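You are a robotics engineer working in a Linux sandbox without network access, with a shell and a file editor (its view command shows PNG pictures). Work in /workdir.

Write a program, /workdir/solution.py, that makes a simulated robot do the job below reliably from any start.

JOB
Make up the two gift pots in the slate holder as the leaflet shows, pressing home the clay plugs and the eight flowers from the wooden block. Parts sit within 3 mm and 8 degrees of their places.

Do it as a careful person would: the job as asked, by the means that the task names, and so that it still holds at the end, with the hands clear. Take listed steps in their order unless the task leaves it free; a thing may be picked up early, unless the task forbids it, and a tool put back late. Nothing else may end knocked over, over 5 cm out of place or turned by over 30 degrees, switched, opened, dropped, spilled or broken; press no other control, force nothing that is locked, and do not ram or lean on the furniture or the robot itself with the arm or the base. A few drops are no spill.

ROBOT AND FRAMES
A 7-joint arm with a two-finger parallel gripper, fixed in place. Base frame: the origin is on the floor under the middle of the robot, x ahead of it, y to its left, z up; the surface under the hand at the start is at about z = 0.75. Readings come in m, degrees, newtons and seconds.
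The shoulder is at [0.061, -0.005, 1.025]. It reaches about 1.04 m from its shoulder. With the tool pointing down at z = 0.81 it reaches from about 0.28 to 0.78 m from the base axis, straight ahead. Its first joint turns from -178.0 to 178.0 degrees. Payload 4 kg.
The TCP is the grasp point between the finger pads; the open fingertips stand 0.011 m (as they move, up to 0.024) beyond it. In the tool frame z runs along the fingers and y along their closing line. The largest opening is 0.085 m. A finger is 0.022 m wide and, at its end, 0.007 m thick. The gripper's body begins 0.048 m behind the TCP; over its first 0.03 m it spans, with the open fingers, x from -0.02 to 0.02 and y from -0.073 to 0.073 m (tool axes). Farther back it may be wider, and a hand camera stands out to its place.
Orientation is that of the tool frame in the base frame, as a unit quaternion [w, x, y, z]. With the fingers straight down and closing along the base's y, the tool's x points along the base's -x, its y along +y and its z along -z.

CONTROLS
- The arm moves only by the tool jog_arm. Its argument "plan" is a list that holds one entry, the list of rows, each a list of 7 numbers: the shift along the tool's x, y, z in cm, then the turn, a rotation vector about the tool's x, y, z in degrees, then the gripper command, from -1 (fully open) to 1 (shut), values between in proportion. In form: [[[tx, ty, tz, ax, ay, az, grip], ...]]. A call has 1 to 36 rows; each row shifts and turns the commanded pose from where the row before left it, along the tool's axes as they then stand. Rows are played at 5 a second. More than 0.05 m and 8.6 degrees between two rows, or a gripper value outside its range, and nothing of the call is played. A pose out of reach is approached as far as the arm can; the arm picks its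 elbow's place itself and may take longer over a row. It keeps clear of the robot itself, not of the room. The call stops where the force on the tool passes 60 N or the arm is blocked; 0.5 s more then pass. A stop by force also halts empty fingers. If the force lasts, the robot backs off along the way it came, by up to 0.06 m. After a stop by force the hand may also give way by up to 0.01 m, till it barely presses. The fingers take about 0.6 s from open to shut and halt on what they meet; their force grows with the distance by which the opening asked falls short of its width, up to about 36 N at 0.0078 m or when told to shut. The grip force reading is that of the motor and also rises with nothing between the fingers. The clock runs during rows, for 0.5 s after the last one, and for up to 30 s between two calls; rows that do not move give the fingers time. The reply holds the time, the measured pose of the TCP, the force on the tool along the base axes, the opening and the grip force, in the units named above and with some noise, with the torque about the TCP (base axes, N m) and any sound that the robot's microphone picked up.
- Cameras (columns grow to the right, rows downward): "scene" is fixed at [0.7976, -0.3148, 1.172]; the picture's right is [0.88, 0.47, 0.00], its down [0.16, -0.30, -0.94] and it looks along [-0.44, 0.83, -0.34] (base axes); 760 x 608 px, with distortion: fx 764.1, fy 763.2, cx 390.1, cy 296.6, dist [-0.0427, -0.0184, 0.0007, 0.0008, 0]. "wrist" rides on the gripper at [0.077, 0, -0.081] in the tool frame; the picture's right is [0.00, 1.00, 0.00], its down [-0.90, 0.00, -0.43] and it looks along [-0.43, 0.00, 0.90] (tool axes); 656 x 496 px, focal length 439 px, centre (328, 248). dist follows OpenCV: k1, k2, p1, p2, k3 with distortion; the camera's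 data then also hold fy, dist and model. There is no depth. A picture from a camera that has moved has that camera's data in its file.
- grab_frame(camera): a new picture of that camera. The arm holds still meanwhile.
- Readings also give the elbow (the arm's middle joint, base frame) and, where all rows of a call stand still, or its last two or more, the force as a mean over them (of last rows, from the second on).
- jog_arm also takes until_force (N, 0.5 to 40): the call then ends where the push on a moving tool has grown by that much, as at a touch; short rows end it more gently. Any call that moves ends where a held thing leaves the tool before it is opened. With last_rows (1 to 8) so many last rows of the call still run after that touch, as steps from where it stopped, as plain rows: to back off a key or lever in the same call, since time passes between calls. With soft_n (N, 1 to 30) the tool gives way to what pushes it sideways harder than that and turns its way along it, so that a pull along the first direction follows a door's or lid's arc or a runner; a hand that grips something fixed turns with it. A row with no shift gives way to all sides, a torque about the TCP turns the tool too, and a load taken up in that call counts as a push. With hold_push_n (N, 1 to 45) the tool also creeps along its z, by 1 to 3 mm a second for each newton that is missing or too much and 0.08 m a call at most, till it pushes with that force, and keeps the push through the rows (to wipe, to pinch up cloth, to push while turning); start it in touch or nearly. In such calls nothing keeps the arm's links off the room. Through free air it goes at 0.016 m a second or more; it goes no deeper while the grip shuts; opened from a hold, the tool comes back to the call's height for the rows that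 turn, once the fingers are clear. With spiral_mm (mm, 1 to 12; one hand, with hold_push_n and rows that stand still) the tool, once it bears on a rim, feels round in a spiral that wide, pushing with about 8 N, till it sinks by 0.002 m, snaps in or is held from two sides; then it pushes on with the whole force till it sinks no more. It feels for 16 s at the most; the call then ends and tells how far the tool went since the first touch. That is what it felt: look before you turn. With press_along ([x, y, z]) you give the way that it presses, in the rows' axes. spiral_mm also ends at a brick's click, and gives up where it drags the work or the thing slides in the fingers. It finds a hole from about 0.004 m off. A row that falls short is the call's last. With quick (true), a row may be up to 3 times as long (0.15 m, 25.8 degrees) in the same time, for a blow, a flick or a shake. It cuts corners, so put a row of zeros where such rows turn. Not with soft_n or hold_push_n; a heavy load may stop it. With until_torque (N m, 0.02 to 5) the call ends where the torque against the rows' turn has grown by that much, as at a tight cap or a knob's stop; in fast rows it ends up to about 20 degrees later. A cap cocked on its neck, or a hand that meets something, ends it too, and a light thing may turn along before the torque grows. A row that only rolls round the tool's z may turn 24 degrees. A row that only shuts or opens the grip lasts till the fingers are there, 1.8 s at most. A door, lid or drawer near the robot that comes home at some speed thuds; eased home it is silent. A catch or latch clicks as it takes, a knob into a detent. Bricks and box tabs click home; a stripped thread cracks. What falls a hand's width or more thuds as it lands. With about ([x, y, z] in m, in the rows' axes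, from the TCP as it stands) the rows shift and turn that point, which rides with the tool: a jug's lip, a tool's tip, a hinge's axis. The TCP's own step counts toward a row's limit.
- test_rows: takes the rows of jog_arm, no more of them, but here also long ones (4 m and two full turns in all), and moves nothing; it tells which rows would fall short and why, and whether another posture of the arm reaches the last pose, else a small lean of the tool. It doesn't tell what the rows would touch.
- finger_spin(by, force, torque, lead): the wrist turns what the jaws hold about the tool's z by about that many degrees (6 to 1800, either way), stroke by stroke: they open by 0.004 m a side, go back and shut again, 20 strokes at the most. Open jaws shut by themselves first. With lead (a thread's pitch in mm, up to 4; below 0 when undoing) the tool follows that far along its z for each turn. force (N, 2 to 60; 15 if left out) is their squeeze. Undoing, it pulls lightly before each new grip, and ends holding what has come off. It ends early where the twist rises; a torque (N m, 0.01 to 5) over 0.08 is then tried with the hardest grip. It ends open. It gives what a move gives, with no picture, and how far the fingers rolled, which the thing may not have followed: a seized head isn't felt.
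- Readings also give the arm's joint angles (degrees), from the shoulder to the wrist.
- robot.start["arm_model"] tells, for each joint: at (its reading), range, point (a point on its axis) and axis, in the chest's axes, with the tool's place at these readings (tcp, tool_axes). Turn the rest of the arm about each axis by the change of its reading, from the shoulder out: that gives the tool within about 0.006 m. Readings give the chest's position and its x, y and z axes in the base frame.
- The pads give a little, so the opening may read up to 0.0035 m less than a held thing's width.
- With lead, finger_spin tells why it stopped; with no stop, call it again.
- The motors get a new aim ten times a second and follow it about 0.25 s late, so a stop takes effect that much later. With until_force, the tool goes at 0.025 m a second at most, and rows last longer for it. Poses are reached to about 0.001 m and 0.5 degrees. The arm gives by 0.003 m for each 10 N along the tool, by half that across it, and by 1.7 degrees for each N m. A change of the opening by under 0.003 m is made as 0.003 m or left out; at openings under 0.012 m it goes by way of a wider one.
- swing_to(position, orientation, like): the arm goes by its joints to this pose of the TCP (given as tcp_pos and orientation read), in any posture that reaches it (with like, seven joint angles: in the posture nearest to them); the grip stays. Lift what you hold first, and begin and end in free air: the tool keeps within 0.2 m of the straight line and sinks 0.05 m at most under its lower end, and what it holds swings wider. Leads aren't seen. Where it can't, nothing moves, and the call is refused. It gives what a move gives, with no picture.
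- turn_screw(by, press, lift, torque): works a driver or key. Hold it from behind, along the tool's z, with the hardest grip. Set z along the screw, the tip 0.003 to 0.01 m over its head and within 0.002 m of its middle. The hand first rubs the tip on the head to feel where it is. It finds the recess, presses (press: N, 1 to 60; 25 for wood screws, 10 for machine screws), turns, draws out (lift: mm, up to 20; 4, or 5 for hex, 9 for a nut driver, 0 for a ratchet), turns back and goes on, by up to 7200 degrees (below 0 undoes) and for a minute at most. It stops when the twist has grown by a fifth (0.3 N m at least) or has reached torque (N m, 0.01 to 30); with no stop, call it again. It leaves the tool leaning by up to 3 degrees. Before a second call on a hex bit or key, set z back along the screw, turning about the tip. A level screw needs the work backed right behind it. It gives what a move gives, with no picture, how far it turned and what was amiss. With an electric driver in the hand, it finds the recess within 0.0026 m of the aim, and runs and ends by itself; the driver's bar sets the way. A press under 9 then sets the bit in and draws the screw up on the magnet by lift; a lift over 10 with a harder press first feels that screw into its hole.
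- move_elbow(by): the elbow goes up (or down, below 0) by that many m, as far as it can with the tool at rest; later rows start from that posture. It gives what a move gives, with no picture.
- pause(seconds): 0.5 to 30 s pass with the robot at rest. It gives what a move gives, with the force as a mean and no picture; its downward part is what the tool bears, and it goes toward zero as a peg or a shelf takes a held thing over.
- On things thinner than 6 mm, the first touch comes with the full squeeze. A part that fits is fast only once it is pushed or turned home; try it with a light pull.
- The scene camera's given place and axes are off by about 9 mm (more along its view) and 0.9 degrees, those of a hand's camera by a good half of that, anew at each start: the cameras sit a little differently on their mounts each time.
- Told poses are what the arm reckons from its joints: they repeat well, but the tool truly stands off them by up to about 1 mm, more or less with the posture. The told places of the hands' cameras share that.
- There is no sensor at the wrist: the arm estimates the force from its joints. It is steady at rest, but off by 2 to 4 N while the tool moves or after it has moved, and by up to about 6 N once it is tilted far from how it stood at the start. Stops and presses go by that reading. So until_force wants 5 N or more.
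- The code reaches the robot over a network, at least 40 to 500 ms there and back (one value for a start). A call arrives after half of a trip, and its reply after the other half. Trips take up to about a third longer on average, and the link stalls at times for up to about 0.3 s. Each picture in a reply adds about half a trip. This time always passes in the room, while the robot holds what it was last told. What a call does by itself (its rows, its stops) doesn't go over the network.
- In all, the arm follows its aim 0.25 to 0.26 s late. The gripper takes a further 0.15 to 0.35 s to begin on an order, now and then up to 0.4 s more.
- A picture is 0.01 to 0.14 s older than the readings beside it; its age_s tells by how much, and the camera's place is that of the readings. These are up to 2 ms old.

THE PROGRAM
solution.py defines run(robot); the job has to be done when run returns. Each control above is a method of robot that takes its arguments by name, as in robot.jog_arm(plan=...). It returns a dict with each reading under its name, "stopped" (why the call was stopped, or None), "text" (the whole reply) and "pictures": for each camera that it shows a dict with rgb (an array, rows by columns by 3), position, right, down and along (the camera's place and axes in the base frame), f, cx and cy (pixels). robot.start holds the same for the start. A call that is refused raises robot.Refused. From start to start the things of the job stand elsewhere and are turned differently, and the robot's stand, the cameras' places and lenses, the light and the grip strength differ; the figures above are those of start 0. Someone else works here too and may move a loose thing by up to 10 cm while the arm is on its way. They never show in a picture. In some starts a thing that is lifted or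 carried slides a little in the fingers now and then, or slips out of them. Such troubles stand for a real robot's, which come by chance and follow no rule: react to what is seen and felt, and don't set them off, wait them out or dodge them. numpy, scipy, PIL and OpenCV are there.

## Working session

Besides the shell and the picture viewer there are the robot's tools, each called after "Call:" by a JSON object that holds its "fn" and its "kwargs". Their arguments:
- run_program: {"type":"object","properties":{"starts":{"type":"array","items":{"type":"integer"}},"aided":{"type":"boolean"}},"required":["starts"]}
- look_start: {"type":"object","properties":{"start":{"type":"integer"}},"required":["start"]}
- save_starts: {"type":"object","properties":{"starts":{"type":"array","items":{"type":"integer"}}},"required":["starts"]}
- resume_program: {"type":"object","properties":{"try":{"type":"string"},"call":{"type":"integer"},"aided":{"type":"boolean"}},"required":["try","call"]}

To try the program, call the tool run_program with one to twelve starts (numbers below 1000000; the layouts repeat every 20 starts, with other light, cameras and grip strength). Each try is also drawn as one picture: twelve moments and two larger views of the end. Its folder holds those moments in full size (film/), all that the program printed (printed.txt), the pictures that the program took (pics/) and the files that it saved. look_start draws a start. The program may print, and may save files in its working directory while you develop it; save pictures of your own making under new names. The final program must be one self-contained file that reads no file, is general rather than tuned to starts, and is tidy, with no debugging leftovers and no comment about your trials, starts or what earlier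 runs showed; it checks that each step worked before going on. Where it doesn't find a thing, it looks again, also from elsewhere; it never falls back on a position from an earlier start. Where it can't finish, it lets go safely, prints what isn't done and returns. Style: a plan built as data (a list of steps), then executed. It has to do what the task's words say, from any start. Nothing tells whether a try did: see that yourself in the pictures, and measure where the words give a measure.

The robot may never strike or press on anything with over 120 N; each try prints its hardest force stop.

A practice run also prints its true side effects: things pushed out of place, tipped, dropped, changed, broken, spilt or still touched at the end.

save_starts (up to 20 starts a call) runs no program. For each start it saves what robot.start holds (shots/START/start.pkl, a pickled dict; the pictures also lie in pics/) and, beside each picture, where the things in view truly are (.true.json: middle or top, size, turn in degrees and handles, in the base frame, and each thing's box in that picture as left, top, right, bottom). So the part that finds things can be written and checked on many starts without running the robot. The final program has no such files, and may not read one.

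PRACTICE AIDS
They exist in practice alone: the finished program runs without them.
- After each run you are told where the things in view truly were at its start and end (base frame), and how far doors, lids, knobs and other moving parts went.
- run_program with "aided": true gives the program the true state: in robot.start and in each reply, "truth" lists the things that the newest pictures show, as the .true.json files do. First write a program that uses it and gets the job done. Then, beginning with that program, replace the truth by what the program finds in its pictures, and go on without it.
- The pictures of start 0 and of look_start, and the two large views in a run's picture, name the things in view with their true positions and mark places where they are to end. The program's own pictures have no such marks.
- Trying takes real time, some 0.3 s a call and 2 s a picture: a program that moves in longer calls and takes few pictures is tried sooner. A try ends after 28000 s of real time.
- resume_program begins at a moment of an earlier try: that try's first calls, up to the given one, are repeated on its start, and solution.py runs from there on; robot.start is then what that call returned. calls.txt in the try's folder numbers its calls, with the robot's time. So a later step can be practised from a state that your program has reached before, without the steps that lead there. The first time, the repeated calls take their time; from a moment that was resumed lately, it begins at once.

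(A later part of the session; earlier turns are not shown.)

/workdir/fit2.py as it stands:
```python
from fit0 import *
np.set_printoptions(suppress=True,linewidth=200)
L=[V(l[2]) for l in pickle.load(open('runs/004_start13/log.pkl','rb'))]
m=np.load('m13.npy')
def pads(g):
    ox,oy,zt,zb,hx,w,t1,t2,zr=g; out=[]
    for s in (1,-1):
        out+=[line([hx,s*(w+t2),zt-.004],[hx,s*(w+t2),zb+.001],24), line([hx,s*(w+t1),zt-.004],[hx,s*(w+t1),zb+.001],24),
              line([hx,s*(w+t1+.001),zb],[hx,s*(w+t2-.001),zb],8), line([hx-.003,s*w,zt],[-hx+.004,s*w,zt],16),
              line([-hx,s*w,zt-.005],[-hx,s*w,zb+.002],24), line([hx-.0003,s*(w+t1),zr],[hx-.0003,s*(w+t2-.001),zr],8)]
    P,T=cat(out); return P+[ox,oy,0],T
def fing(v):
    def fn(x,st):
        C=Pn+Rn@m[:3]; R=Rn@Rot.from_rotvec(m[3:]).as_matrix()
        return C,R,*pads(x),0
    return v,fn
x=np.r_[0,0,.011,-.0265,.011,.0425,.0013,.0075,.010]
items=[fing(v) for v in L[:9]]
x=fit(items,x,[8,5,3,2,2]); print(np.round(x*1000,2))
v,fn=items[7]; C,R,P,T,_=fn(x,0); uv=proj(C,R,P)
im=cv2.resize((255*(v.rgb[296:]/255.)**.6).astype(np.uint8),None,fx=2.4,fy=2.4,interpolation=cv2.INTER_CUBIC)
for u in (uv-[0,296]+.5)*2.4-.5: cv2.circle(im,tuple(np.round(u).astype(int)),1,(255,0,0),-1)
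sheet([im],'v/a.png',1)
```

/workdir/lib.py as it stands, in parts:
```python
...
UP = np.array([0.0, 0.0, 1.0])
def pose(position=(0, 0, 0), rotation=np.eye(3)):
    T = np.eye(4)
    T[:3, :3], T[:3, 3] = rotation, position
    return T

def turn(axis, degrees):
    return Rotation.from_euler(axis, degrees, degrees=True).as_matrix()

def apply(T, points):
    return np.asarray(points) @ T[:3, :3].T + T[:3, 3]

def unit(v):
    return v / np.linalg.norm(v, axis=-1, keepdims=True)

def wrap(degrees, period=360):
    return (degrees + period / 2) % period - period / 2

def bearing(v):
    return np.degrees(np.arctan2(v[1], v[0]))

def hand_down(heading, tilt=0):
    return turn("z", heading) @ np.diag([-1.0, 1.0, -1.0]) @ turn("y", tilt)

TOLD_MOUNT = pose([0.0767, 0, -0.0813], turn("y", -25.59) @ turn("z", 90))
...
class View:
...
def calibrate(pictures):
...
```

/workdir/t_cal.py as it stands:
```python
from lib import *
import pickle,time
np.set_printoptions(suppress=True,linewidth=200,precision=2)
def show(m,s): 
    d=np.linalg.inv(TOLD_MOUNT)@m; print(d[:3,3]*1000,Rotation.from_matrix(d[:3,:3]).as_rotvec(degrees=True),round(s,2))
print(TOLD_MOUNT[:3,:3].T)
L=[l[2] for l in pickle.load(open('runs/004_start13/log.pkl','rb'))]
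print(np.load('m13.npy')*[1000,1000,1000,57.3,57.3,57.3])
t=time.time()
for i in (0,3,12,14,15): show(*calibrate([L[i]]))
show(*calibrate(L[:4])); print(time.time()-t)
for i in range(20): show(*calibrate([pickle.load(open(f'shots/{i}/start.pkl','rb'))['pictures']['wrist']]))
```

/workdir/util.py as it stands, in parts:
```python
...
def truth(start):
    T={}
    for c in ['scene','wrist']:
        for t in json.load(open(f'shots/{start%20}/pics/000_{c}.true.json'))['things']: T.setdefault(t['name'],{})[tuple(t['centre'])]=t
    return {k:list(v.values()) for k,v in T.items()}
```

View /workdir/v/a.png

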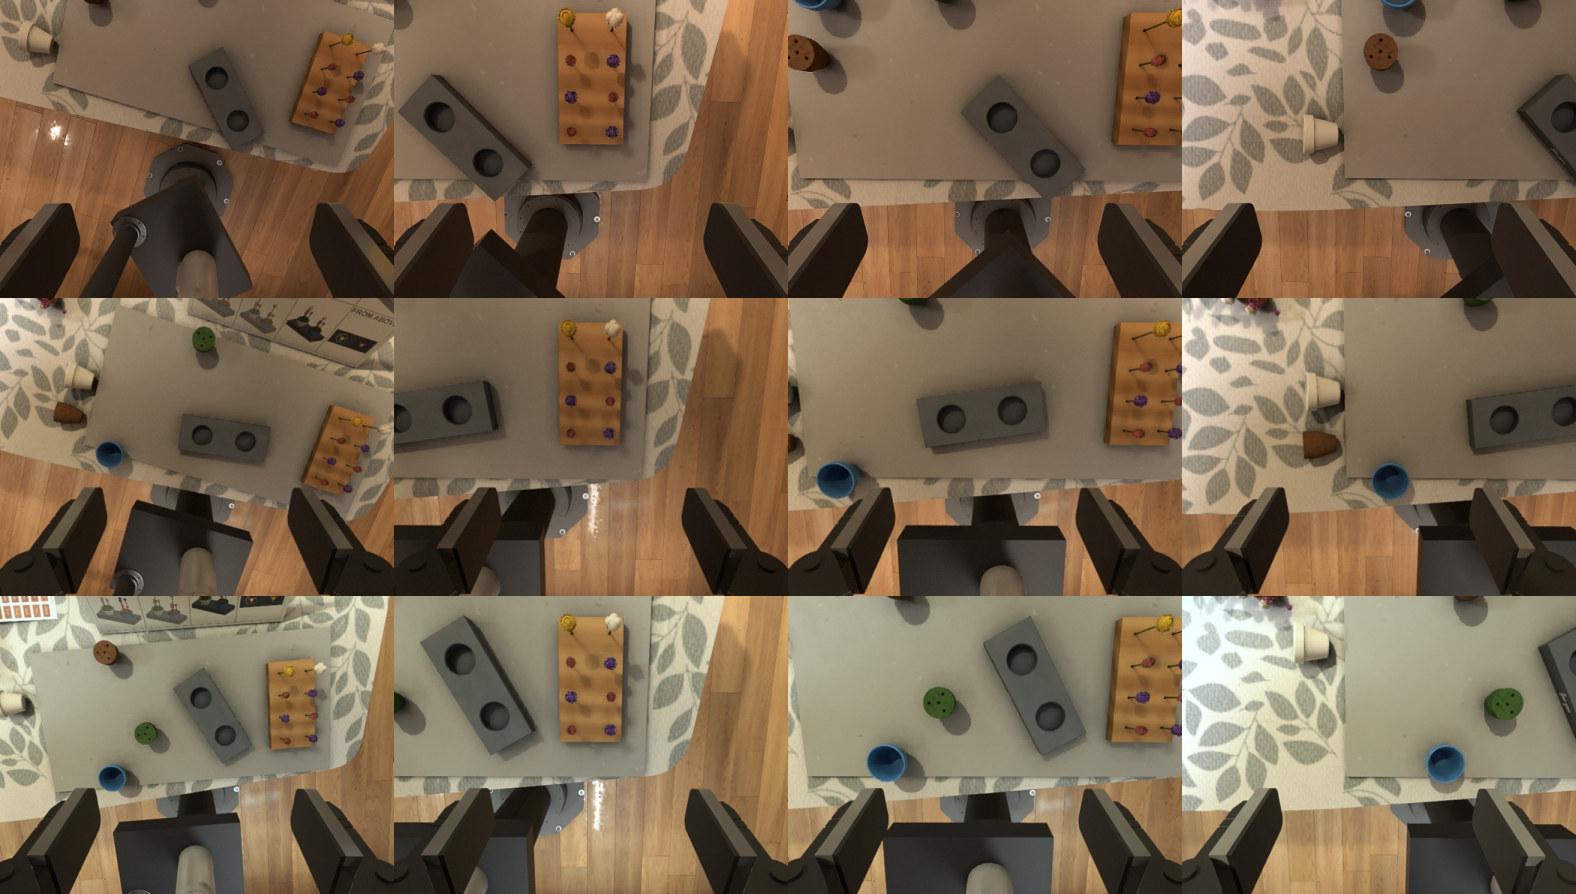

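```bash
cd /workdir; ls; cat lib.py
```

```text
ba1.py
base.py
exp.py
fit0.py
fit1.py
fit2.py
lib.py
m13.npy
pics
runs
shots
solution.py
start0
t_cal.py
util.py
v
import cv2
import numpy as np
from scipy.spatial.transform import Rotation

UP = np.array([0.0, 0.0, 1.0])

def pose(position=(0, 0, 0), rotation=np.eye(3)):
    T = np.eye(4)
    T[:3, :3], T[:3, 3] = rotation, position
    return T

def turn(axis, degrees):
    return Rotation.from_euler(axis, degrees, degrees=True).as_matrix()

def apply(T, points):
    return np.asarray(points) @ T[:3, :3].T + T[:3, 3]

def unit(v):
    return v / np.linalg.norm(v, axis=-1, keepdims=True)

def wrap(degrees, period=360):
    return (degrees + period / 2) % period - period / 2

def bearing(v):
    return np.degrees(np.arctan2(v[1], v[0]))

def hand_down(heading, tilt=0):
    return turn("z", heading) @ np.diag([-1.0, 1.0, -1.0]) @ turn("y", tilt)

TOLD_MOUNT = pose([0.0767, 0, -0.0813], turn("y", -25.59) @ turn("z", 90))

def circle(centre, radius, n):
    a = np.linspace(0, 2 * np.pi, n, endpoint=False)
    ring = np.c_[np.cos(a), np.sin(a), 0 * a]
    return np.c_[np.add(centre, radius * ring), np.cross(UP, ring)]

def line(a, b, n):
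    a, b = np.array(a, float), np.array(b, float)
    return np.c_[a + np.outer((np.arange(n) + 0.5) / n, b - a), np.tile(unit(b - a), (n, 1))]

class Lathe:
    def __init__(self, profile, rings, sides):
        self.profile, self.rings, self.sides = np.array(profile), rings, sides
        solid = np.zeros((700, 400), np.uint8)
        cv2.fillPoly(solid, [np.round(self.profile * 1e4 + [0, 50]).astype(np.int32)], 1)
        self.solid = cv2.erode(solid, np.ones((7, 7))) > 0
    def edges(self, eye):
        parts = [circle([0, 0, self.profile[i, 1]], self.profile[i, 0], n) for i, n in self.rings]
        for i, n in self.sides:
            (r0, z0), (r1, z1) = self.profile[i:i + 2]
            grazing = (r0 + (r1 - r0) / (z1 - z0) * (eye[2] - z0)) / (np.hypot(*eye[:2]) + 1e-9)
            for side in (1, -1) if abs(grazing) < 1 else ():
                a = np.arctan2(eye[1], eye[0]) + side * np.arccos(grazing)
                c, s = np.cos(a), np.sin(a)
                parts.append(line([r0 * c, r0 * s, z0], [r1 * c, r1 * s, z1], n))
        E = np.vstack(parts)
        rays = E[:, None, :3] + unit(eye - E[:, :3])[:, None] * np.arange(0.001, 0.08, 0.001)[:, None]
        r = np.clip(np.hypot(rays[..., 0], rays[..., 1]) * 1e4, 0, 399).astype(int)
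        z = np.clip(rays[..., 2] * 1e4 + 50, 0, 699).astype(int)
        return E[~self.solid[z, r].any(axis=1)]

POT = Lathe([(0, 0), (0.0182, 0), (0.0275, 0.0395), (0.031, 0.0395), (0.0317, 0.0537), (0.0291, 0.0537), (0.0255, 0.0395), (0.0165, 0.003), (0, 0.003)],
            rings=[(1, 30), (3, 40), (4, 48), (5, 48)], sides=[(1, 8), (3, 3)])
PLUG_BODY = Lathe([(0, 0), (0.015, 0), (0.0244, 0.033), (0.0244, 0.0567), (0, 0.0567)], rings=[(1, 24), (2, 30), (3, 60)], sides=[(1, 7), (2, 5)])
HOLES = np.array([[0.015 * np.cos(a), 0.015 * np.sin(a), 0.0567] for a in np.radians([-90, 30, 150])] + [[0, 0, 0.0567]])

class Plug:
    def edges(self, eye):
        holes = [circle(h - [0, 0, d], r, 12) for h in HOLES for r, d in ((0.0032, 0), (0.00165, 0.0013))]
        return np.vstack([PLUG_BODY.edges(eye)] + holes)

class Slab:
    def __init__(self, length, width, height, rings=()):
        self.size, self.rings = np.array([length, width, height]), rings
    def edges(self, eye):
        x, y, h = self.size * [0.5, 0.5, 1]
        corners = np.array([[-x, -y, h], [x, -y, h], [x, y, h], [-x, y, h]])
        parts = [circle(c, r, n) for c, r, n in self.rings]
        for a, b in zip(corners, np.roll(corners, -1, axis=0)):
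            n = int(60 * np.linalg.norm(b - a) / (2 * x + 2 * y))
            parts.append(line(a, b, n))
            if np.cross(b - a, UP) @ (eye - a) > 0:
                parts.append(line(a - h * UP, b - h * UP, n // 2))
        return np.vstack(parts)

HOLDER = Slab(0.21, 0.084, 0.03, [([s, 0, 0.0288], 0.024, 36) for s in (-0.052, 0.052)])
BLOCK = Slab(0.104, 0.2, 0.025)

class Pads:
    def edges(self, eye):
        x, w, tip, root = 0.011, 0.04255, 0.0114, -0.0262
        parts = []
        for s in (1, -1):
            parts += [line([x, s * (w + t), tip - 0.004], [x, s * (w + t), root + 0.001], 24) for t in (0.00133, 0.0064)]
            parts += [line([x, s * (w + 0.0023), root], [x, s * (w + 0.0054), root], 8),
                      line([x - 0.003, s * w, tip], [0.004 - x, s * w, tip], 16),
                      line([-x, s * w, tip - 0.005], [-x, s * w, root + 0.002], 24)]
        return np.vstack(parts)

class View:
    def __init__(self, picture, mount=TOLD_MOUNT):
        told = pose(picture["position"], np.column_stack([picture[k] for k in ("right", "down", "along")]))
        self.tool = told @ np.linalg.inv(TOLD_MOUNT)
        self.camera = self.tool @ mount
        self.f, self.centre = picture["f"], np.array([picture["cx"], picture["cy"]]) - 0.5
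        self.rgb = picture["rgb"]
        self.tone = cv2.GaussianBlur(np.sqrt(self.rgb.astype(np.float32)), (0, 0), 0.7)
        self._grain = {}
    def project(self, points):
        q = (points - self.camera[:3, 3]) @ self.camera[:3, :3]
        return q[..., :2] / np.maximum(q[..., 2:], 1e-3) * self.f + self.centre
    def rays(self, uv):
        d = (np.asarray(uv) - self.centre) / self.f
        return unit(np.concatenate([d, np.ones_like(d[..., :1])], axis=-1)) @ self.camera[:3, :3].T
    def inside(self, uv, margin=4):
        return ((uv > margin) & (uv < np.array(self.rgb.shape[1::-1]) - 1 - margin)).all(axis=-1)
    def eye(self, T):
        return apply(np.linalg.inv(T), self.camera[:3, 3])
    def normals(self, points, tangents):
        uv = self.project(points)
        t = unit(self.project(points + 1e-4 * tangents) - uv + 1e-12)
        return uv, np.stack([t[..., 1], -t[..., 0]], axis=-1)
    def grain(self, blur):
        if blur not in self._grain:
            gx, gy = (cv2.Sobel(self.tone, cv2.CV_32F, *d, scale=1 / 8) for d in ((1, 0), (0, 1)))
            xx, yy, xy = (gx * gx).sum(2), (gy * gy).sum(2), (gx * gy).sum(2)
            field = np.dstack([xx - yy, 2 * xy]) / (xx + yy + 0.03)[..., None]
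            self._grain[blur] = cv2.GaussianBlur(field, (0, 0), blur)
        return self._grain[blur]
    def nearest_edges(self, uv, n, reach):
        s = np.arange(-reach - 1, reach + 1.01, 0.5)
        along = np.c_[-n[:, 1], n[:, 0]]
        cuts = sum(sample(self.tone, uv[:, None] + k * along[:, None] + s[:, None] * n[:, None]) for k in (-1.5, 0, 1.5)) / 3
        g = np.linalg.norm(cuts[:, 2:] - cuts[:, :-2], axis=2)
        a, b, c, s = g[:, :-2], g[:, 1:-1], g[:, 2:], s[2:-2]
        merit = np.where((b >= a) & (b >= c) & (b > 0.12), np.minimum(b, 1) * np.exp(-(s / reach) ** 2), 0)
        best = np.arange(len(uv)), merit.argmax(axis=1)
        offset = s[best[1]] + 0.25 * (a - c)[best] / np.minimum((a - 2 * b + c)[best], -1e-6)
        return offset, (merit[best] > 0) & self.inside(uv)

def sample(image, uv):
    flat = np.asarray(uv, np.float32).reshape(-1, 2)
    padded = np.zeros((-(-len(flat) // 1024) * 1024, 2), np.float32)
    padded[:len(flat)] = np.clip(flat, -9, 9999)
    values = cv2.remap(image, padded.reshape(-1, 1024, 2), None, cv2.INTER_LINEAR)
    return values.reshape(len(padded), -1)[:len(flat)].reshape(np.shape(uv)[:-1] + image.shape[2:])

def nudge(T, step):
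    return pose(T[:3, 3] + step[:3], Rotation.from_rotvec(step[3:]).as_matrix() @ T[:3, :3])

def fit(shape, T, views, slack, reaches=(4, 3, 2, 2)):
    slack, moved = np.array(slack, float), np.zeros(6)
    for reach in reaches:
        J, r, seen = [], [], 0
        for view in views:
            E = shape.edges(view.eye(T))
            P = apply(T, E[:, :3])
            uv, n = view.normals(P, E[:, 3:] @ T[:3, :3].T)
            offset, ok = view.nearest_edges(uv, n, reach)
            slope = np.stack([((view.project(P + 1e-4 * e) - uv) * n).sum(1) * 1e4 for e in np.eye(3)], axis=1)
            J.append(np.c_[slope, np.cross(P - T[:3, 3], slope)][ok] * slack)
            r.append(offset[ok])
            seen += view.inside(uv).sum()
        J, r, step = np.vstack(J), np.concatenate(r), np.zeros(6)
        for _ in range(8):
            w = 1 / (1 + ((r - J @ step) / max(0.5, reach / 4)) ** 2)
            step = np.linalg.solve(J.T * w @ J + 4 * np.eye(6), J.T @ (w * r) - 4 * moved)
        T, moved = nudge(T, step * slack), moved + step
    return T, (np.abs(r - J @ step) < 0.8).sum() / max(seen, 30)

def scores(shape, T, shifts, views, blur):
    total, count = np.zeros(len(shifts)), np.zeros(len(shifts))
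    for view in views:
        E = shape.edges(view.eye(T))
        P = apply(T, E[:, :3])
        _, n = view.normals(P, E[:, 3:] @ T[:3, :3].T)
        uv = view.project(P + shifts[:, None])
        total += (sample(view.grain(blur), uv) * np.c_[n[:, 0] ** 2 - n[:, 1] ** 2, 2 * n[:, 0] * n[:, 1]]).sum(axis=(1, 2))
        count += len(P)
    return total / count

def grid(*axes):
    return np.stack(np.meshgrid(*axes, indexing="ij"), axis=-1).reshape(-1, len(axes))

def span(half, step):
    n = int(round(half / step))
    return np.arange(-n, n + 1) * step

def calibrate(pictures):
    views = [View(p) for p in pictures]
    for view in views:
        view.camera = TOLD_MOUNT
    T = np.eye(4)
    for half, step, blur in ((0.016, 0.001, 3), (0.001, 0.00025, 1)):
        shifts = grid(*[span(half, step)] * 3)
        T = pose(T[:3, 3] + shifts[scores(Pads(), T, shifts, views, blur).argmax()])
    T, support = fit(Pads(), T, views, [0.01] * 3 + [0.01] * 3, (5, 4, 3, 2, 2, 1.5))
    return np.linalg.inv(T) @ TOLD_MOUNT, support

class Arm:
    def __init__(self, robot):
        self.robot, self.grip, self.mount = robot, -1.0, TOLD_MOUNT
        self.read(robot.start)
        self.aim = self.at.copy()
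    def read(self, reply):
        w, x, y, z = reply["orientation"]
        self.reply, self.at = reply, pose(reply["tcp_pos"], Rotation.from_quat([x, y, z, w]).as_matrix())
        self.width, self.force = reply["gripper_width"], np.array(reply.get("mean force", reply["wrist_force"]))
    def rows(self, start, goal, step):
        shift = goal[:3, 3] - start[:3, 3]
        spin = Rotation.from_matrix(start[:3, :3].T @ goal[:3, :3]).as_rotvec(degrees=True)
        n = int(max(1, np.ceil(np.linalg.norm(shift) / step), np.ceil(np.linalg.norm(spin) / 8)))
        frames = start[:3, :3] @ Rotation.from_rotvec(np.outer(np.arange(n) / n, spin), degrees=True).as_matrix()
        return [[*map(float, R.T @ shift * 100 / n), *map(float, spin / n), self.grip] for R in frames]
    def jog(self, rows, **options):
        self.read(self.robot.jog_arm(plan=[rows], **options))
        r = self.reply
        extra = [l for l in r['text'].split('\n') if not l.startswith(('t:', 'tcp_pos', 'orientation', 'wrist_', 'gripper_', 'joint', 'elbow', 'chest', 'mean force'))]
        print('  jog', r['t'], np.round(self.at[:3, 3] * 1000, 1), 'F', np.round(self.force, 1), 'w', self.width, r['gripper_force'], *[e[:40] for e in extra])
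    def move(self, goal, step=0.04, **options):
        rows = self.rows(self.aim, goal, step)
        for i in range(0, len(rows), 36):
            self.jog(rows[i:i + 36], **options)
            if self.reply["stopped"]:
                break
        off = np.linalg.norm(self.at[:3, 3] - goal[:3, 3])
        self.aim = self.at.copy() if self.reply["stopped"] or off > 0.002 else goal.copy()
    def open_to(self, width):
        self.grip = float(np.clip(1 - 2 * width / 0.085, -1, 1))
        self.jog([[0] * 6 + [self.grip]])
    def look(self):
        self.frame = self.robot.grab_frame(camera="wrist")
        return View(self.frame["pictures"]["wrist"], self.mount)
```

```bash
cd /workdir; cat exp.py; cat util.py; ls runs; ls shots | head -30; ls shots/0; cat shots/0/pics/*wrist.true.json | head -80
```

```text
import pickle
np.set_printoptions(suppress=True,linewidth=200)
Z = 0.759
LOG = []
def tr(a, name):
    return [t for t in a.frame['truth'] if t['name'] == name]
def T_of(t, z):
    return pose([*t['centre'][:2], z], turn('z', t['yaw']))
def look(a, tag=''):
    v = a.look(); LOG.append((tag, a.frame['pictures']['wrist'], a.frame.get('truth'), a.width)); pickle.dump((a.mount, LOG), open('log.pkl', 'wb')); return v
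def hand(p, h, z=None):
    return pose([p[0], p[1], p[2] if z is None else z], hand_down(h))
def head_for(p, h, period):
    c = bearing(np.array(p[:2]) - [0.06, 0]) + 180
    return c + wrap(h - c, period)
def up(a, z):
    g = a.aim.copy(); g[2, 3] = z; a.move(g)
def locate(a, shape, name, z, h, zh, slack):
    T = T_of(tr(a, name)[0], z)
    a.move(hand(T[:3, 3], h, 0.95)); a.move(hand(T[:3, 3], h, zh))
    v = look(a, name); t = tr(a, name)[0]
    T, s = fit(shape, T_of(t, z), [v], slack)
    print(name, 'truth', t['centre'], t['yaw'], 'fit', np.round(T[:3, 3] * 1000, 1), round(bearing(T[:3, 0]), 1), round(s, 2))
    return T
def overview(a):
    up(a, 1.0); a.move(hand([0.42, 0.15, 1.2], 190)); look(a, 'over')
def setup(robot):
    a = Arm(robot)
    a.look(); a.mount, s = calibrate([a.frame['pictures']['wrist']])
    return a
import cv2, numpy as np
def sheet(ims, path, cols=3, scale=1.0):
    ims=[cv2.resize(i,None,fx=scale,fy=scale,interpolation=cv2.INTER_AREA if scale<1 else cv2.INTER_CUBIC) for i in ims]
    h=max(i.shape[0] for i in ims); w=max(i.shape[1] for i in ims)
    rows=(len(ims)+cols-1)//cols
    out=np.zeros((rows*h,cols*w,3),np.uint8)
    for k,i in enumerate(ims):
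        if i.ndim==2: i=np.dstack([i]*3)
        out[k//cols*h:k//cols*h+i.shape[0],k%cols*w:k%cols*w+i.shape[1]]=i
    cv2.imwrite(path,out[:,:,::-1])
import glob, json
def pics(run, cam='wrist'):
    out=[]
    for f in sorted(glob.glob(f'runs/{run}/pics/*_{cam}.png')):
        p=json.load(open(f[:-4]+'.json')); p={k:(np.array(v) if isinstance(v,list) else v) for k,v in p.items()}
        p['rgb']=cv2.imread(f)[:,:,::-1].copy(); p['n']=int(f.split('/')[-1].split('_')[0]); out.append(p)
    return out
def truth(start):
    T={}
    for c in ['scene','wrist']:
        for t in json.load(open(f'shots/{start%20}/pics/000_{c}.true.json'))['things']: T.setdefault(t['name'],{})[tuple(t['centre'])]=t
    return {k:list(v.values()) for k,v in T.items()}
002_start5
003_start5
004_start13
005_start13
006_start13
007_start20
007_start21
007_start22
007_start23
007_start25
007_start26
007_start27
007_start28
007_start30
007_start32
007_start35
007_start39
0
1
10
11
12
13
14
15
16
17
18
19
2
3
4
5
6
7
8
9
pics
start.pkl
{"time_s": 0.0, "things": [{"name": "slate pot holder", "centre": [0.554, 0.44, 0.774], "size": [0.21, 0.084, 0.03], "yaw": -6.0, "tilt": 0, "foot_top_z": [0.759, 0.789], "box": [492, 195, 629, 381]}, {"name": "white gift pot", "centre": [0.123, 0.634, 0.776], "size": [0.064, 0.064, 0.054], "yaw": -173.0, "tilt": 72, "foot_top_z": [0.727, 0.824]}, {"name": "blue gift pot", "centre": [0.254, 0.657, 0.786], "size": [0.064, 0.064, 0.054], "yaw": 122.0, "tilt": 0, "foot_top_z": [0.759, 0.813]}, {"name": "green clay plug", "centre": [0.288, 0.454, 0.788], "size": [0.049, 0.049, 0.057], "yaw": -130.0, "tilt": 0, "foot_top_z": [0.759, 0.816], "box": [605, 0, 656, 48]}, {"name": "wired bunny tail", "centre": [0.569, 0.208, 0.801], "size": [0.014, 0.014, 0.073], "yaw": -44.0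, "tilt": 1, "foot_top_z": [0.764, 0.837], "box": [316, 312, 332, 353]}, {"name": "wired bunny tail", "centre": [0.647, 0.203, 0.801], "size": [0.014, 0.014, 0.073], "yaw": -44.0, "tilt": 1, "foot_top_z": [0.764, 0.837], "box": [312, 370, 328, 412]}, {"name": "wired bunny tail", "centre": [0.638, 0.28, 0.801], "size": [0.014, 0.014, 0.073], "yaw": -44.0, "tilt": 1, "foot_top_z": [0.764, 0.837], "box": [387, 363, 402, 405]}, {"name": "wired cotton boll", "centre": [0.715, 0.275, 0.815], "size": [0.022, 0.022, 0.102], "yaw": -43.0, "tilt": 1, "foot_top_z": [0.764, 0.867], "box": [376, 414, 398, 481]}, {"name": "brown clay plug", "centre": [0.305, 0.754, 0.788], "size": [0.049, 0.049, 0.057], "yaw": 83.0, "tilt": 0, "foot_top_z": [0.759, 0.816]}, {"name": "wired statice sprig", "centre": [0.613, 0.167, 0.798], "size": [0.016, 0.016, 0.068], "yaw": -44.0, "tilt": 1, "foot_top_z": [0.764, 0.832], "box": [274, 345, 294, 383]}, {"name": "wired statice sprig", "centre": [0.604, 0.244, 0.798], "size": [0.016, 0.016, 0.068], "yaw": -44.0, "tilt": 1, "foot_top_z": [0.764, 0.832], "box": [351, 338, 370, 376]}, {"name": "wired statice sprig", "centre": [0.681, 0.239, 0.798], "size": [0.016, 0.016, 0.068], "yaw": -44.0, "tilt": 1, "foot_top_z": [0.764, 0.832], "box": [344, 393, 362, 432]}, {"name": "wired straw flower", "centre": [0.671, 0.316, 0.814], "size": [0.022, 0.022, 0.101], "yaw": -44.0, "tilt": 1, "foot_top_z": [0.764, 0.865], "box": [417, 387, 443, 451]}, {"name": "grey project board", "centre": [0.461, 0.414, 0.754], "size": [0.7, 0.34, 0.009], "yaw": -44.0, "tilt": 0, "foot_top_z": [0.75, 0.759], "box": [185, 0, 656, 459]}, {"name": "flower block", "centre": [0.642, 0.242, 0.771], "size": [0.104, 0.2, 0.025], "yaw": -44.0, "tilt": 0, "foot_top_z": [0.759, 0.784], "box": [256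, 275, 447, 435]}]}
```

View /workdir/start0/pics/000_scene.png

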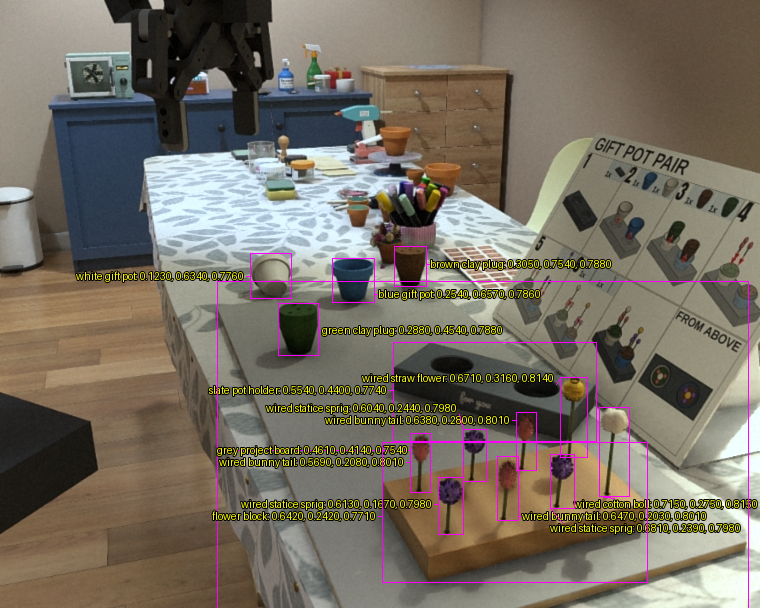

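```bash
cd /workdir; cat solution.py | tail -40; python3 -c "
from util import *
import pickle
for s in range(20):
    T=truth(s)
    st=pickle.load(open(f'shots/{s}/start.pkl','rb'))
    print(s, 'tcp',st['tcp_pos'], 'J',st['joint angles'], 'cam',np.round(st['pictures']['scene']['position'],2))
    print('    ',' | '.join(f\"{k.split()[0]} {v[0]['centre'][0]:.3f},{v[0]['centre'][1]:.3f} y{v[0]['yaw']:.0f}\"+('L' if v[0]['tilt']>10 else '') for k,v in T.items() if not k.startswith('wired')))
"
```

```text
    c = bearing(np.array(p[:2]) - [0.06, 0]) + 180
    return c + wrap(h - c, period)
def up(a, z):
    g = a.aim.copy(); g[2, 3] = z; a.move(g)
def locate(a, shape, name, z, h, zh, slack):
    T = T_of(tr(a, name)[0], z)
    a.move(hand(T[:3, 3], h, 0.95)); a.move(hand(T[:3, 3], h, zh))
    v = look(a, name); t = tr(a, name)[0]
    T, s = fit(shape, T_of(t, z), [v], slack)
    print(name, 'truth', t['centre'], t['yaw'], 'fit', np.round(T[:3, 3] * 1000, 1), round(bearing(T[:3, 0]), 1), round(s, 2))
    return T
def overview(a):
    up(a, 1.0); a.move(hand([0.42, 0.15, 1.2], 190)); look(a, 'over')
def setup(robot):
    a = Arm(robot)
    a.look(); a.mount, s = calibrate([a.frame['pictures']['wrist']])
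    return a
def aim_camera(spot, height, heading):
    R = hand_down(heading, 15)
    return pose(np.r_[spot[:2], Z + height] - R @ TOLD_MOUNT[:3, 3], R)
def run(robot):
    Arm.jog = lambda self, rows, **o: self.read(self.robot.jog_arm(plan=[rows], **o))
    a = Arm(robot); a.mount, s = calibrate([robot.start['pictures']['wrist']])
    sc = robot.start['pictures']['scene']
    LOG.append(('scene', sc, robot.start['truth'], 0)); LOG.append(('start', robot.start['pictures']['wrist'], robot.start['truth'], 0))
    c = sc['position'] + sc['along'] * (0.9 - sc['position'][2]) / sc['along'][2]
    az = bearing(c - [0.06, 0, 0])
    up(a, 1.16)
    g = aim_camera(np.array([0.06, 0, 0]) + 0.45 * turn('z', az)[:, 0], 0.64, az + 180)
    x, y, z, w = Rotation.from_matrix(g[:3, :3]).as_quat()
    a.read(robot.swing_to(position=list(map(float, g[:3, 3])), orientation=[float(v) for v in (w, x, y, z)], like=[float(az), 15, 0, 60, 0, 90, 0])); a.aim = a.at.copy()
    j = a.reply['joint angles']
    look(a, 'high')
    t = tr(a, 'flower block') or [t for t in robot.start['truth'] if t['name'] == 'flower block']
    B = T_of(t[0], Z)
    errs = []
    for d in (0.0, -0.27, -0.54):
        g = aim_camera(apply(B, [d, -0.02, 0]), 0.47, t[0]['yaw'] - 90)
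        a.move(g); look(a, 'survey'); errs.append(round(np.linalg.norm(a.at[:3, 3] - g[:3, 3]), 3))
    print(j, errs)
0 tcp [0.3796, 0.2016, 1.0802] J [7.6, 11.3, -30.2, 89.2, 5.7, 81.0, 141.8] cam [ 0.8  -0.31  1.17]
     slate 0.554,0.440 y-6 | white 0.123,0.634 y-173L | blue 0.254,0.657 y122 | green 0.288,0.454 y-130 | brown 0.305,0.754 y83 | grey 0.461,0.414 y-44 | flower 0.642,0.242 y-44
1 tcp [0.4494, 0.0143, 1.0711] J [126.8, -40.4, 81.1, 91.0, 40.0, 95.0, 135.7] cam [-0.48  0.84  1.17]
     slate 0.316,0.362 y-89 | white 0.008,0.662 y-158L | blue 0.245,0.734 y124 | green 0.382,0.615 y64 | brown 0.165,0.684 y134 | flower 0.531,0.289 y-43
2 tcp [0.0152, 0.3755, 1.0581] J [95.6, 9.9, -1.2, 93.3, 0.2, 76.8, 83.1] cam [-0.45  0.83  1.17]
     slate 0.416,0.547 y-43 | white 0.032,0.554 y-166 | blue 0.257,0.421 y134 | green 0.106,0.675 y-94 | brown 0.182,0.569 y80
3 tcp [0.1198, 0.4882, 1.012] J [83.6, 26.4, 1.2, 78.3, -0.5, 75.2, 97.6] cam [ 0.77 -0.2   1.19]
     slate 0.365,0.491 y106 | white 0.162,0.523 y64 | blue 0.222,0.702 y40 | green 0.242,0.806 y-52 | brown 0.270,0.612 y-46 | grey 0.385,0.498 y-44
4 tcp [0.4468, 0.1502, 1.0957] J [-7.5, 18.2, -40.5, 80.1, 11.8, 86.0, 147.6] cam [-0.46  0.69  1.08]
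     slate 0.393,0.325 y-129 | white 0.136,0.543 y-163 | blue 0.216,0.345 y-116 | green 0.240,0.605 y-126 | brown 0.038,0.446 y-129 | flower 0.527,0.205 y-44 | grey 0.346,0.377 y-44
5 tcp [0.4524, -0.01, 1.1118] J [124.1, -37.2, 81.7, 84.0, 37.4, 99.7, 142.9] cam [ 0.08 -0.72  1.11]
     slate 0.419,0.043 y-82 | white 0.456,0.404 y180L | blue 0.309,0.287 y-60 | green 0.613,0.154 y151 | brown 0.365,0.412 y-108L | grey 0.469,0.018 y-90 | flower 0.468,-0.232 y-90 | gift 0.765,0.000 y-90
6 tcp [0.4595, -0.016, 1.0996] J [125.4, -41.8, 78.8, 84.7, 41.8, 101.4, 139.6] cam [-0.46  0.67  1.3 ]
     slate 0.411,0.435 y-59 | white 0.239,0.365 y133 | blue 0.226,0.745 y81 | green 0.128,0.542 y12 | brown 0.348,0.605 y-138 | flower 0.534,0.271 y-42
7 tcp [0.4599, 0.29, 1.0531] J [30.1, 26.1, -9.6, 71.7, 4.2, 82.4, 140.8] cam [-0.05 -0.65  1.25]
     slate 0.573,0.009 y-109 | white 0.385,0.079 y-131 | blue 0.304,0.219 y112 | green 0.345,0.329 y-60 | brown 0.563,0.285 y45 | statice 0.591,0.449 y180 | seed 0.606,0.446 y180 | straw 0.620,0.454 y180
8 tcp [0.1623, 0.4299, 1.0169] J [76.4, 19.7, 0.0, 87.7, 0.0, 72.5, 103.6] cam [-0.37  0.83  1.17]
     slate 0.448,0.384 y-35 | white 0.446,0.564 y-28 | blue 0.242,0.373 y-72 | green 0.262,0.517 y156 | brown 0.086,0.559 y136 | grey 0.407,0.393 y-45 | statice 0.171,0.806 y-135 | small 0.161,0.811 y-135
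9 tcp [0.0491, 0.4571, 1.0173] J [89.8, 21.8, -2.1, 84.7, 0.8, 73.5, 88.1] cam [-0.58  0.58  1.19]
     slate 0.255,0.550 y-45 | white 0.026,0.618 y-4 | blue 0.187,0.738 y38 | green 0.109,0.498 y-42 | brown 0.214,0.445 y65 | grey 0.226,0.522 y-45 | flower 0.403,0.345 y-45
10 tcp [-0.0167, 0.4813, 1.0148] J [95.3, 26.0, -5.6, 78.7, 2.5, 75.3, 79.0] cam [ 0.39 -0.28  1.2 ]
     slate 0.236,0.546 y40 | white 0.008,0.685 y-174 | blue 0.404,0.653 y7 | green 0.310,0.439 y112 | brown 0.413,0.432 y127 | grey 0.315,0.543 y-41
11 tcp [0.222, 0.3987, 1.0523] J [66.7, 16.9, -1.3, 85.2, 0.4, 77.7, 111.8] cam [ 0.63 -0.36  1.17]
     slate 0.405,0.438 y90 | white 0.246,0.306 y150 | blue 0.188,0.694 y-86 | green 0.087,0.656 y14 | brown -0.004,0.511 y30 | grey 0.325,0.403 y-45 | flower 0.503,0.227 y-45 | gift 0.576,0.576 y-45
12 tcp [0.3755, 0.1868, 1.1188] J [0.5, 9.8, -36.4, 84.3, 5.8, 87.9, 143.4] cam [ 0.51 -0.41  1.16]
     slate 0.370,0.398 y-34 | white 0.030,0.657 y-154L | blue 0.277,0.703 y-94 | green 0.125,0.387 y-130 | brown 0.176,0.543 y-82 | flower 0.518,0.228 y-45 | grey 0.340,0.403 y-45
13 tcp [0.4372, 0.1431, 1.1104] J [-6.3, 15.6, -36.7, 79.6, 9.2, 87.8, 150.2] cam [ 0.08 -0.59  1.25]
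     slate 0.382,0.053 y-75 | white 0.457,0.391 y165 | blue 0.320,0.383 y-167 | green 0.477,0.253 y180 | brown 0.597,0.164 y132 | grey 0.476,0.103 y-90 | gift 0.765,0.050 y-90 | flower 0.475,-0.147 y-90
14 tcp [0.3579, 0.3443, 1.0326] J [49.7, 20.9, 1.1, 83.1, -0.4, 76.0, 131.5] cam [-0.48  0.48  1.21]
     slate 0.494,0.302 y-115 | white 0.348,0.340 y-102 | blue 0.332,0.677 y-70 | green 0.112,0.488 y-142 | brown 0.161,0.559 y-9 | grey 0.429,0.372 y-43 | flower 0.611,0.200 y-43 | gift 0.647,0.576 y-45
15 tcp [0.4601, 0.0027, 1.066] J [-48.3, 42.0, -94.6, 87.0, 42.1, 95.3, 136.9] cam [-0.09 -0.64  1.16]
     slate 0.454,-0.075 y-151 | white 0.526,0.393 y111L | blue 0.334,0.171 y172 | green 0.432,0.081 y-178 | brown 0.612,0.145 y178 | grey 0.465,-0.010 y-90 | gift 0.757,-0.043 y-91 | flower 0.465,-0.260 y-90
16 tcp [0.4229, 0.1812, 1.0877] J [3.1, 15.4, -31.2, 83.2, 7.9, 83.6, 145.7] cam [ 0.36 -0.39  1.2 ]
     slate 0.313,0.464 y-42 | white 0.308,0.616 y-47 | blue 0.062,0.703 y-88 | green 0.266,0.375 y-137 | brown 0.126,0.450 y-96 | flower 0.472,0.266 y-42 | grey 0.286,0.434 y-42
17 tcp [0.4462, 0.0949, 1.1198] J [-31.7, 24.3, -71.0, 78.5, 22.9, 93.0, 143.7] cam [-0.56  0.73  1.16]
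     slate 0.190,0.515 y31 | white 0.324,0.632 y96 | blue 0.220,0.749 y36 | green 0.213,0.362 y-126 | brown -0.018,0.690 y19 | flower 0.463,0.334 y-43
18 tcp [0.0073, 0.46, 1.0116] J [95.9, 22.7, -0.7, 84.3, 0.3, 73.0, 83.4] cam [-0.41  0.89  1.07]
     slate 0.237,0.515 y-122 | white 0.006,0.483 y-145 | blue 0.165,0.667 y-50 | green 0.397,0.526 y-104 | brown 0.248,0.372 y17 | grey 0.273,0.444 y-41
19 tcp [0.4993, -0.2149, 1.0448] J [-5.2, 27.0, 34.8, 75.2, -15.1, 82.3, -141.0] cam [-0.12 -0.63  1.09]
     slate 0.469,0.040 y81 | white 0.453,0.346 y99 | blue 0.350,0.031 y-106 | green 0.342,0.120 y-136 | brown 0.298,0.267 y165 | flower 0.472,-0.231 y-86 | gift 0.762,-0.060 y-90 | grey 0.456,0.019 y-86
```

```bash
cd /workdir; mkdir -p old src; mv ba1.py base.py fit0.py fit1.py fit2.py t_cal.py m13.npy old/; cp lib.py old/lib0.py
python3 - <<'E'
s=open('lib.py').read()
open('src/a_core.py','w').write(s[:s.index('class Arm:')].replace('(0.016, 0.001, 3)','(0.02, 0.001, 3)'))
E
cat > src/c_arm.py <<'E'

def heading_of(R):
    return bearing(R[:, 1]) - 90

def roll_of(T):
    return wrap(heading_of(T[:3, :3]) - bearing(T[:3, 3] - SHOULDER) + 180)

SHOULDER = np.array([0.06, 0.0, 1.025])

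def raised(T, height):
    return pose(T[:3, 3] + height * UP, T[:3, :3])

def at_height(T, z):
    return raised(T, z - T[2, 3])

class Arm:
    def __init__(self, robot):
        self.robot, self.grip, self.mount = robot, -1.0, TOLD_MOUNT
        self.read(robot.start)
    def read(self, reply):
        w, x, y, z = reply["orientation"]
        self.reply, self.at = reply, pose(reply["tcp_pos"], Rotation.from_quat([x, y, z, w]).as_matrix())
        self.width, self.force = reply["gripper_width"], np.array(reply.get("mean force", reply["wrist_force"]))
    def rows(self, start, goal, step):
        shift = goal[:3, 3] - start[:3, 3]
        swing = roll_of(goal) - roll_of(start) + wrap(bearing(goal[:3, 3] - SHOULDER) - bearing(start[:3, 3] - SHOULDER))
        lean = Rotation.from_matrix((turn("z", swing) @ start[:3, :3]).T @ goal[:3, :3]).as_rotvec(degrees=True)
        n = int(np.ceil(max(1, np.linalg.norm(shift) / step - 1e-6, (abs(swing) + np.linalg.norm(lean)) / 8)))
        path = [pose(start[:3, 3] + s * shift, turn("z", s * swing) @ start[:3, :3] @ Rotation.from_rotvec(s * lean, degrees=True).as_matrix())
                for s in np.linspace(0, 1, n + 1)]
        steps = [np.linalg.inv(a) @ b for a, b in zip(path, path[1:])]
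        return [[*map(float, S[:3, 3] * 100), *map(float, Rotation.from_matrix(S[:3, :3]).as_rotvec(degrees=True)), self.grip] for S in steps]
    def jog(self, rows, **options):
        self.read(self.robot.jog_arm(plan=[rows], **options))
    def move(self, *goals, step=0.035, **options):
        rows = sum((self.rows(a, b, step) for a, b in zip((self.at,) + goals, goals)), [])
        for i in range(0, len(rows), 36):
            self.jog(rows[i:i + 36], **options)
            if self.reply["stopped"]:
                return False
        return True
    def open_to(self, width):
        self.grip = float(np.clip(1 - 2 * width / 0.085, -1, 1))
        self.jog([[0] * 6 + [self.grip]])
    def look(self):
        self.frame = self.robot.grab_frame(camera="wrist")
        return View(self.frame["pictures"]["wrist"], self.mount)
    def raise_elbow(self, goal):
        if abs(self.reply["joint angles"][2]) > 45:
            x, y, z, w = map(float, Rotation.from_matrix(goal[:3, :3]).as_quat())
            like = [float(bearing(goal[:3, 3] - SHOULDER)), 15, 0, 60, 0, 90, 0]
            try:
                self.read(self.robot.swing_to(position=list(map(float, goal[:3, 3])), orientation=[w, x, y, z], like=like))
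            except self.robot.Refused:
                print('refused')

BOARD_TOP = 0.759

def overhead(spot, height):
    out = np.r_[spot[:2] - SHOULDER[:2], 0]
    eye = SHOULDER + unit(out) * np.clip(np.linalg.norm(out), 0.32, 0.75)
    R = hand_down(bearing(-out), 25)
    return pose([eye[0], eye[1], BOARD_TOP + height] - R @ TOLD_MOUNT[:3, 3], R)
E
cat > collect.py <<'E'
import pickle
LOG=[]
def run(robot):
    a = Arm(robot); a.mount, s = calibrate([robot.start['pictures']['wrist']])
    def look(tag):
        a.look(); LOG.append((tag, a.frame['pictures']['wrist'], a.frame.get('truth'), a.width))
    sc = robot.start['pictures']['scene']
    c = sc['position'] + sc['along'] * (0.9 - sc['position'][2]) / sc['along'][2]
    az = bearing(c - SHOULDER)
    views=[overhead(SHOULDER + 0.55 * turn('z', az + d)[:, 0], 0.55) for d in (-20, 5, 30)]
    a.move(at_height(a.at, 1.16)); a.raise_elbow(views[0])
    errs=[]
    for g in views:
        a.move(g); look('survey'); errs.append(np.linalg.norm(a.at[:3, 3] - g[:3, 3]))
    T={t['name']:t for l in LOG for t in l[2]}
    t=T['slate pot holder']; H=pose(t['centre'],turn('z',t['yaw']))
    for s in (1,-1):
        g=overhead(apply(H,[0,s*0.17,0]),0.33); a.move(g); look('label'); errs.append(np.linalg.norm(a.at[:3, 3] - g[:3, 3]))
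    for k,t in T.items():
        if t['tilt']>30 and ('gift pot' in k or 'plug' in k):
            g=overhead(np.array(t['centre']),0.3); a.move(g); look('lying')
    pickle.dump((a.mount, LOG), open('log.pkl', 'wb'))
    print(a.reply['joint angles'], np.round(errs,3))
E
cat src/a_core.py src/c_arm.py collect.py > solution.py
```

```text
(no output)
```

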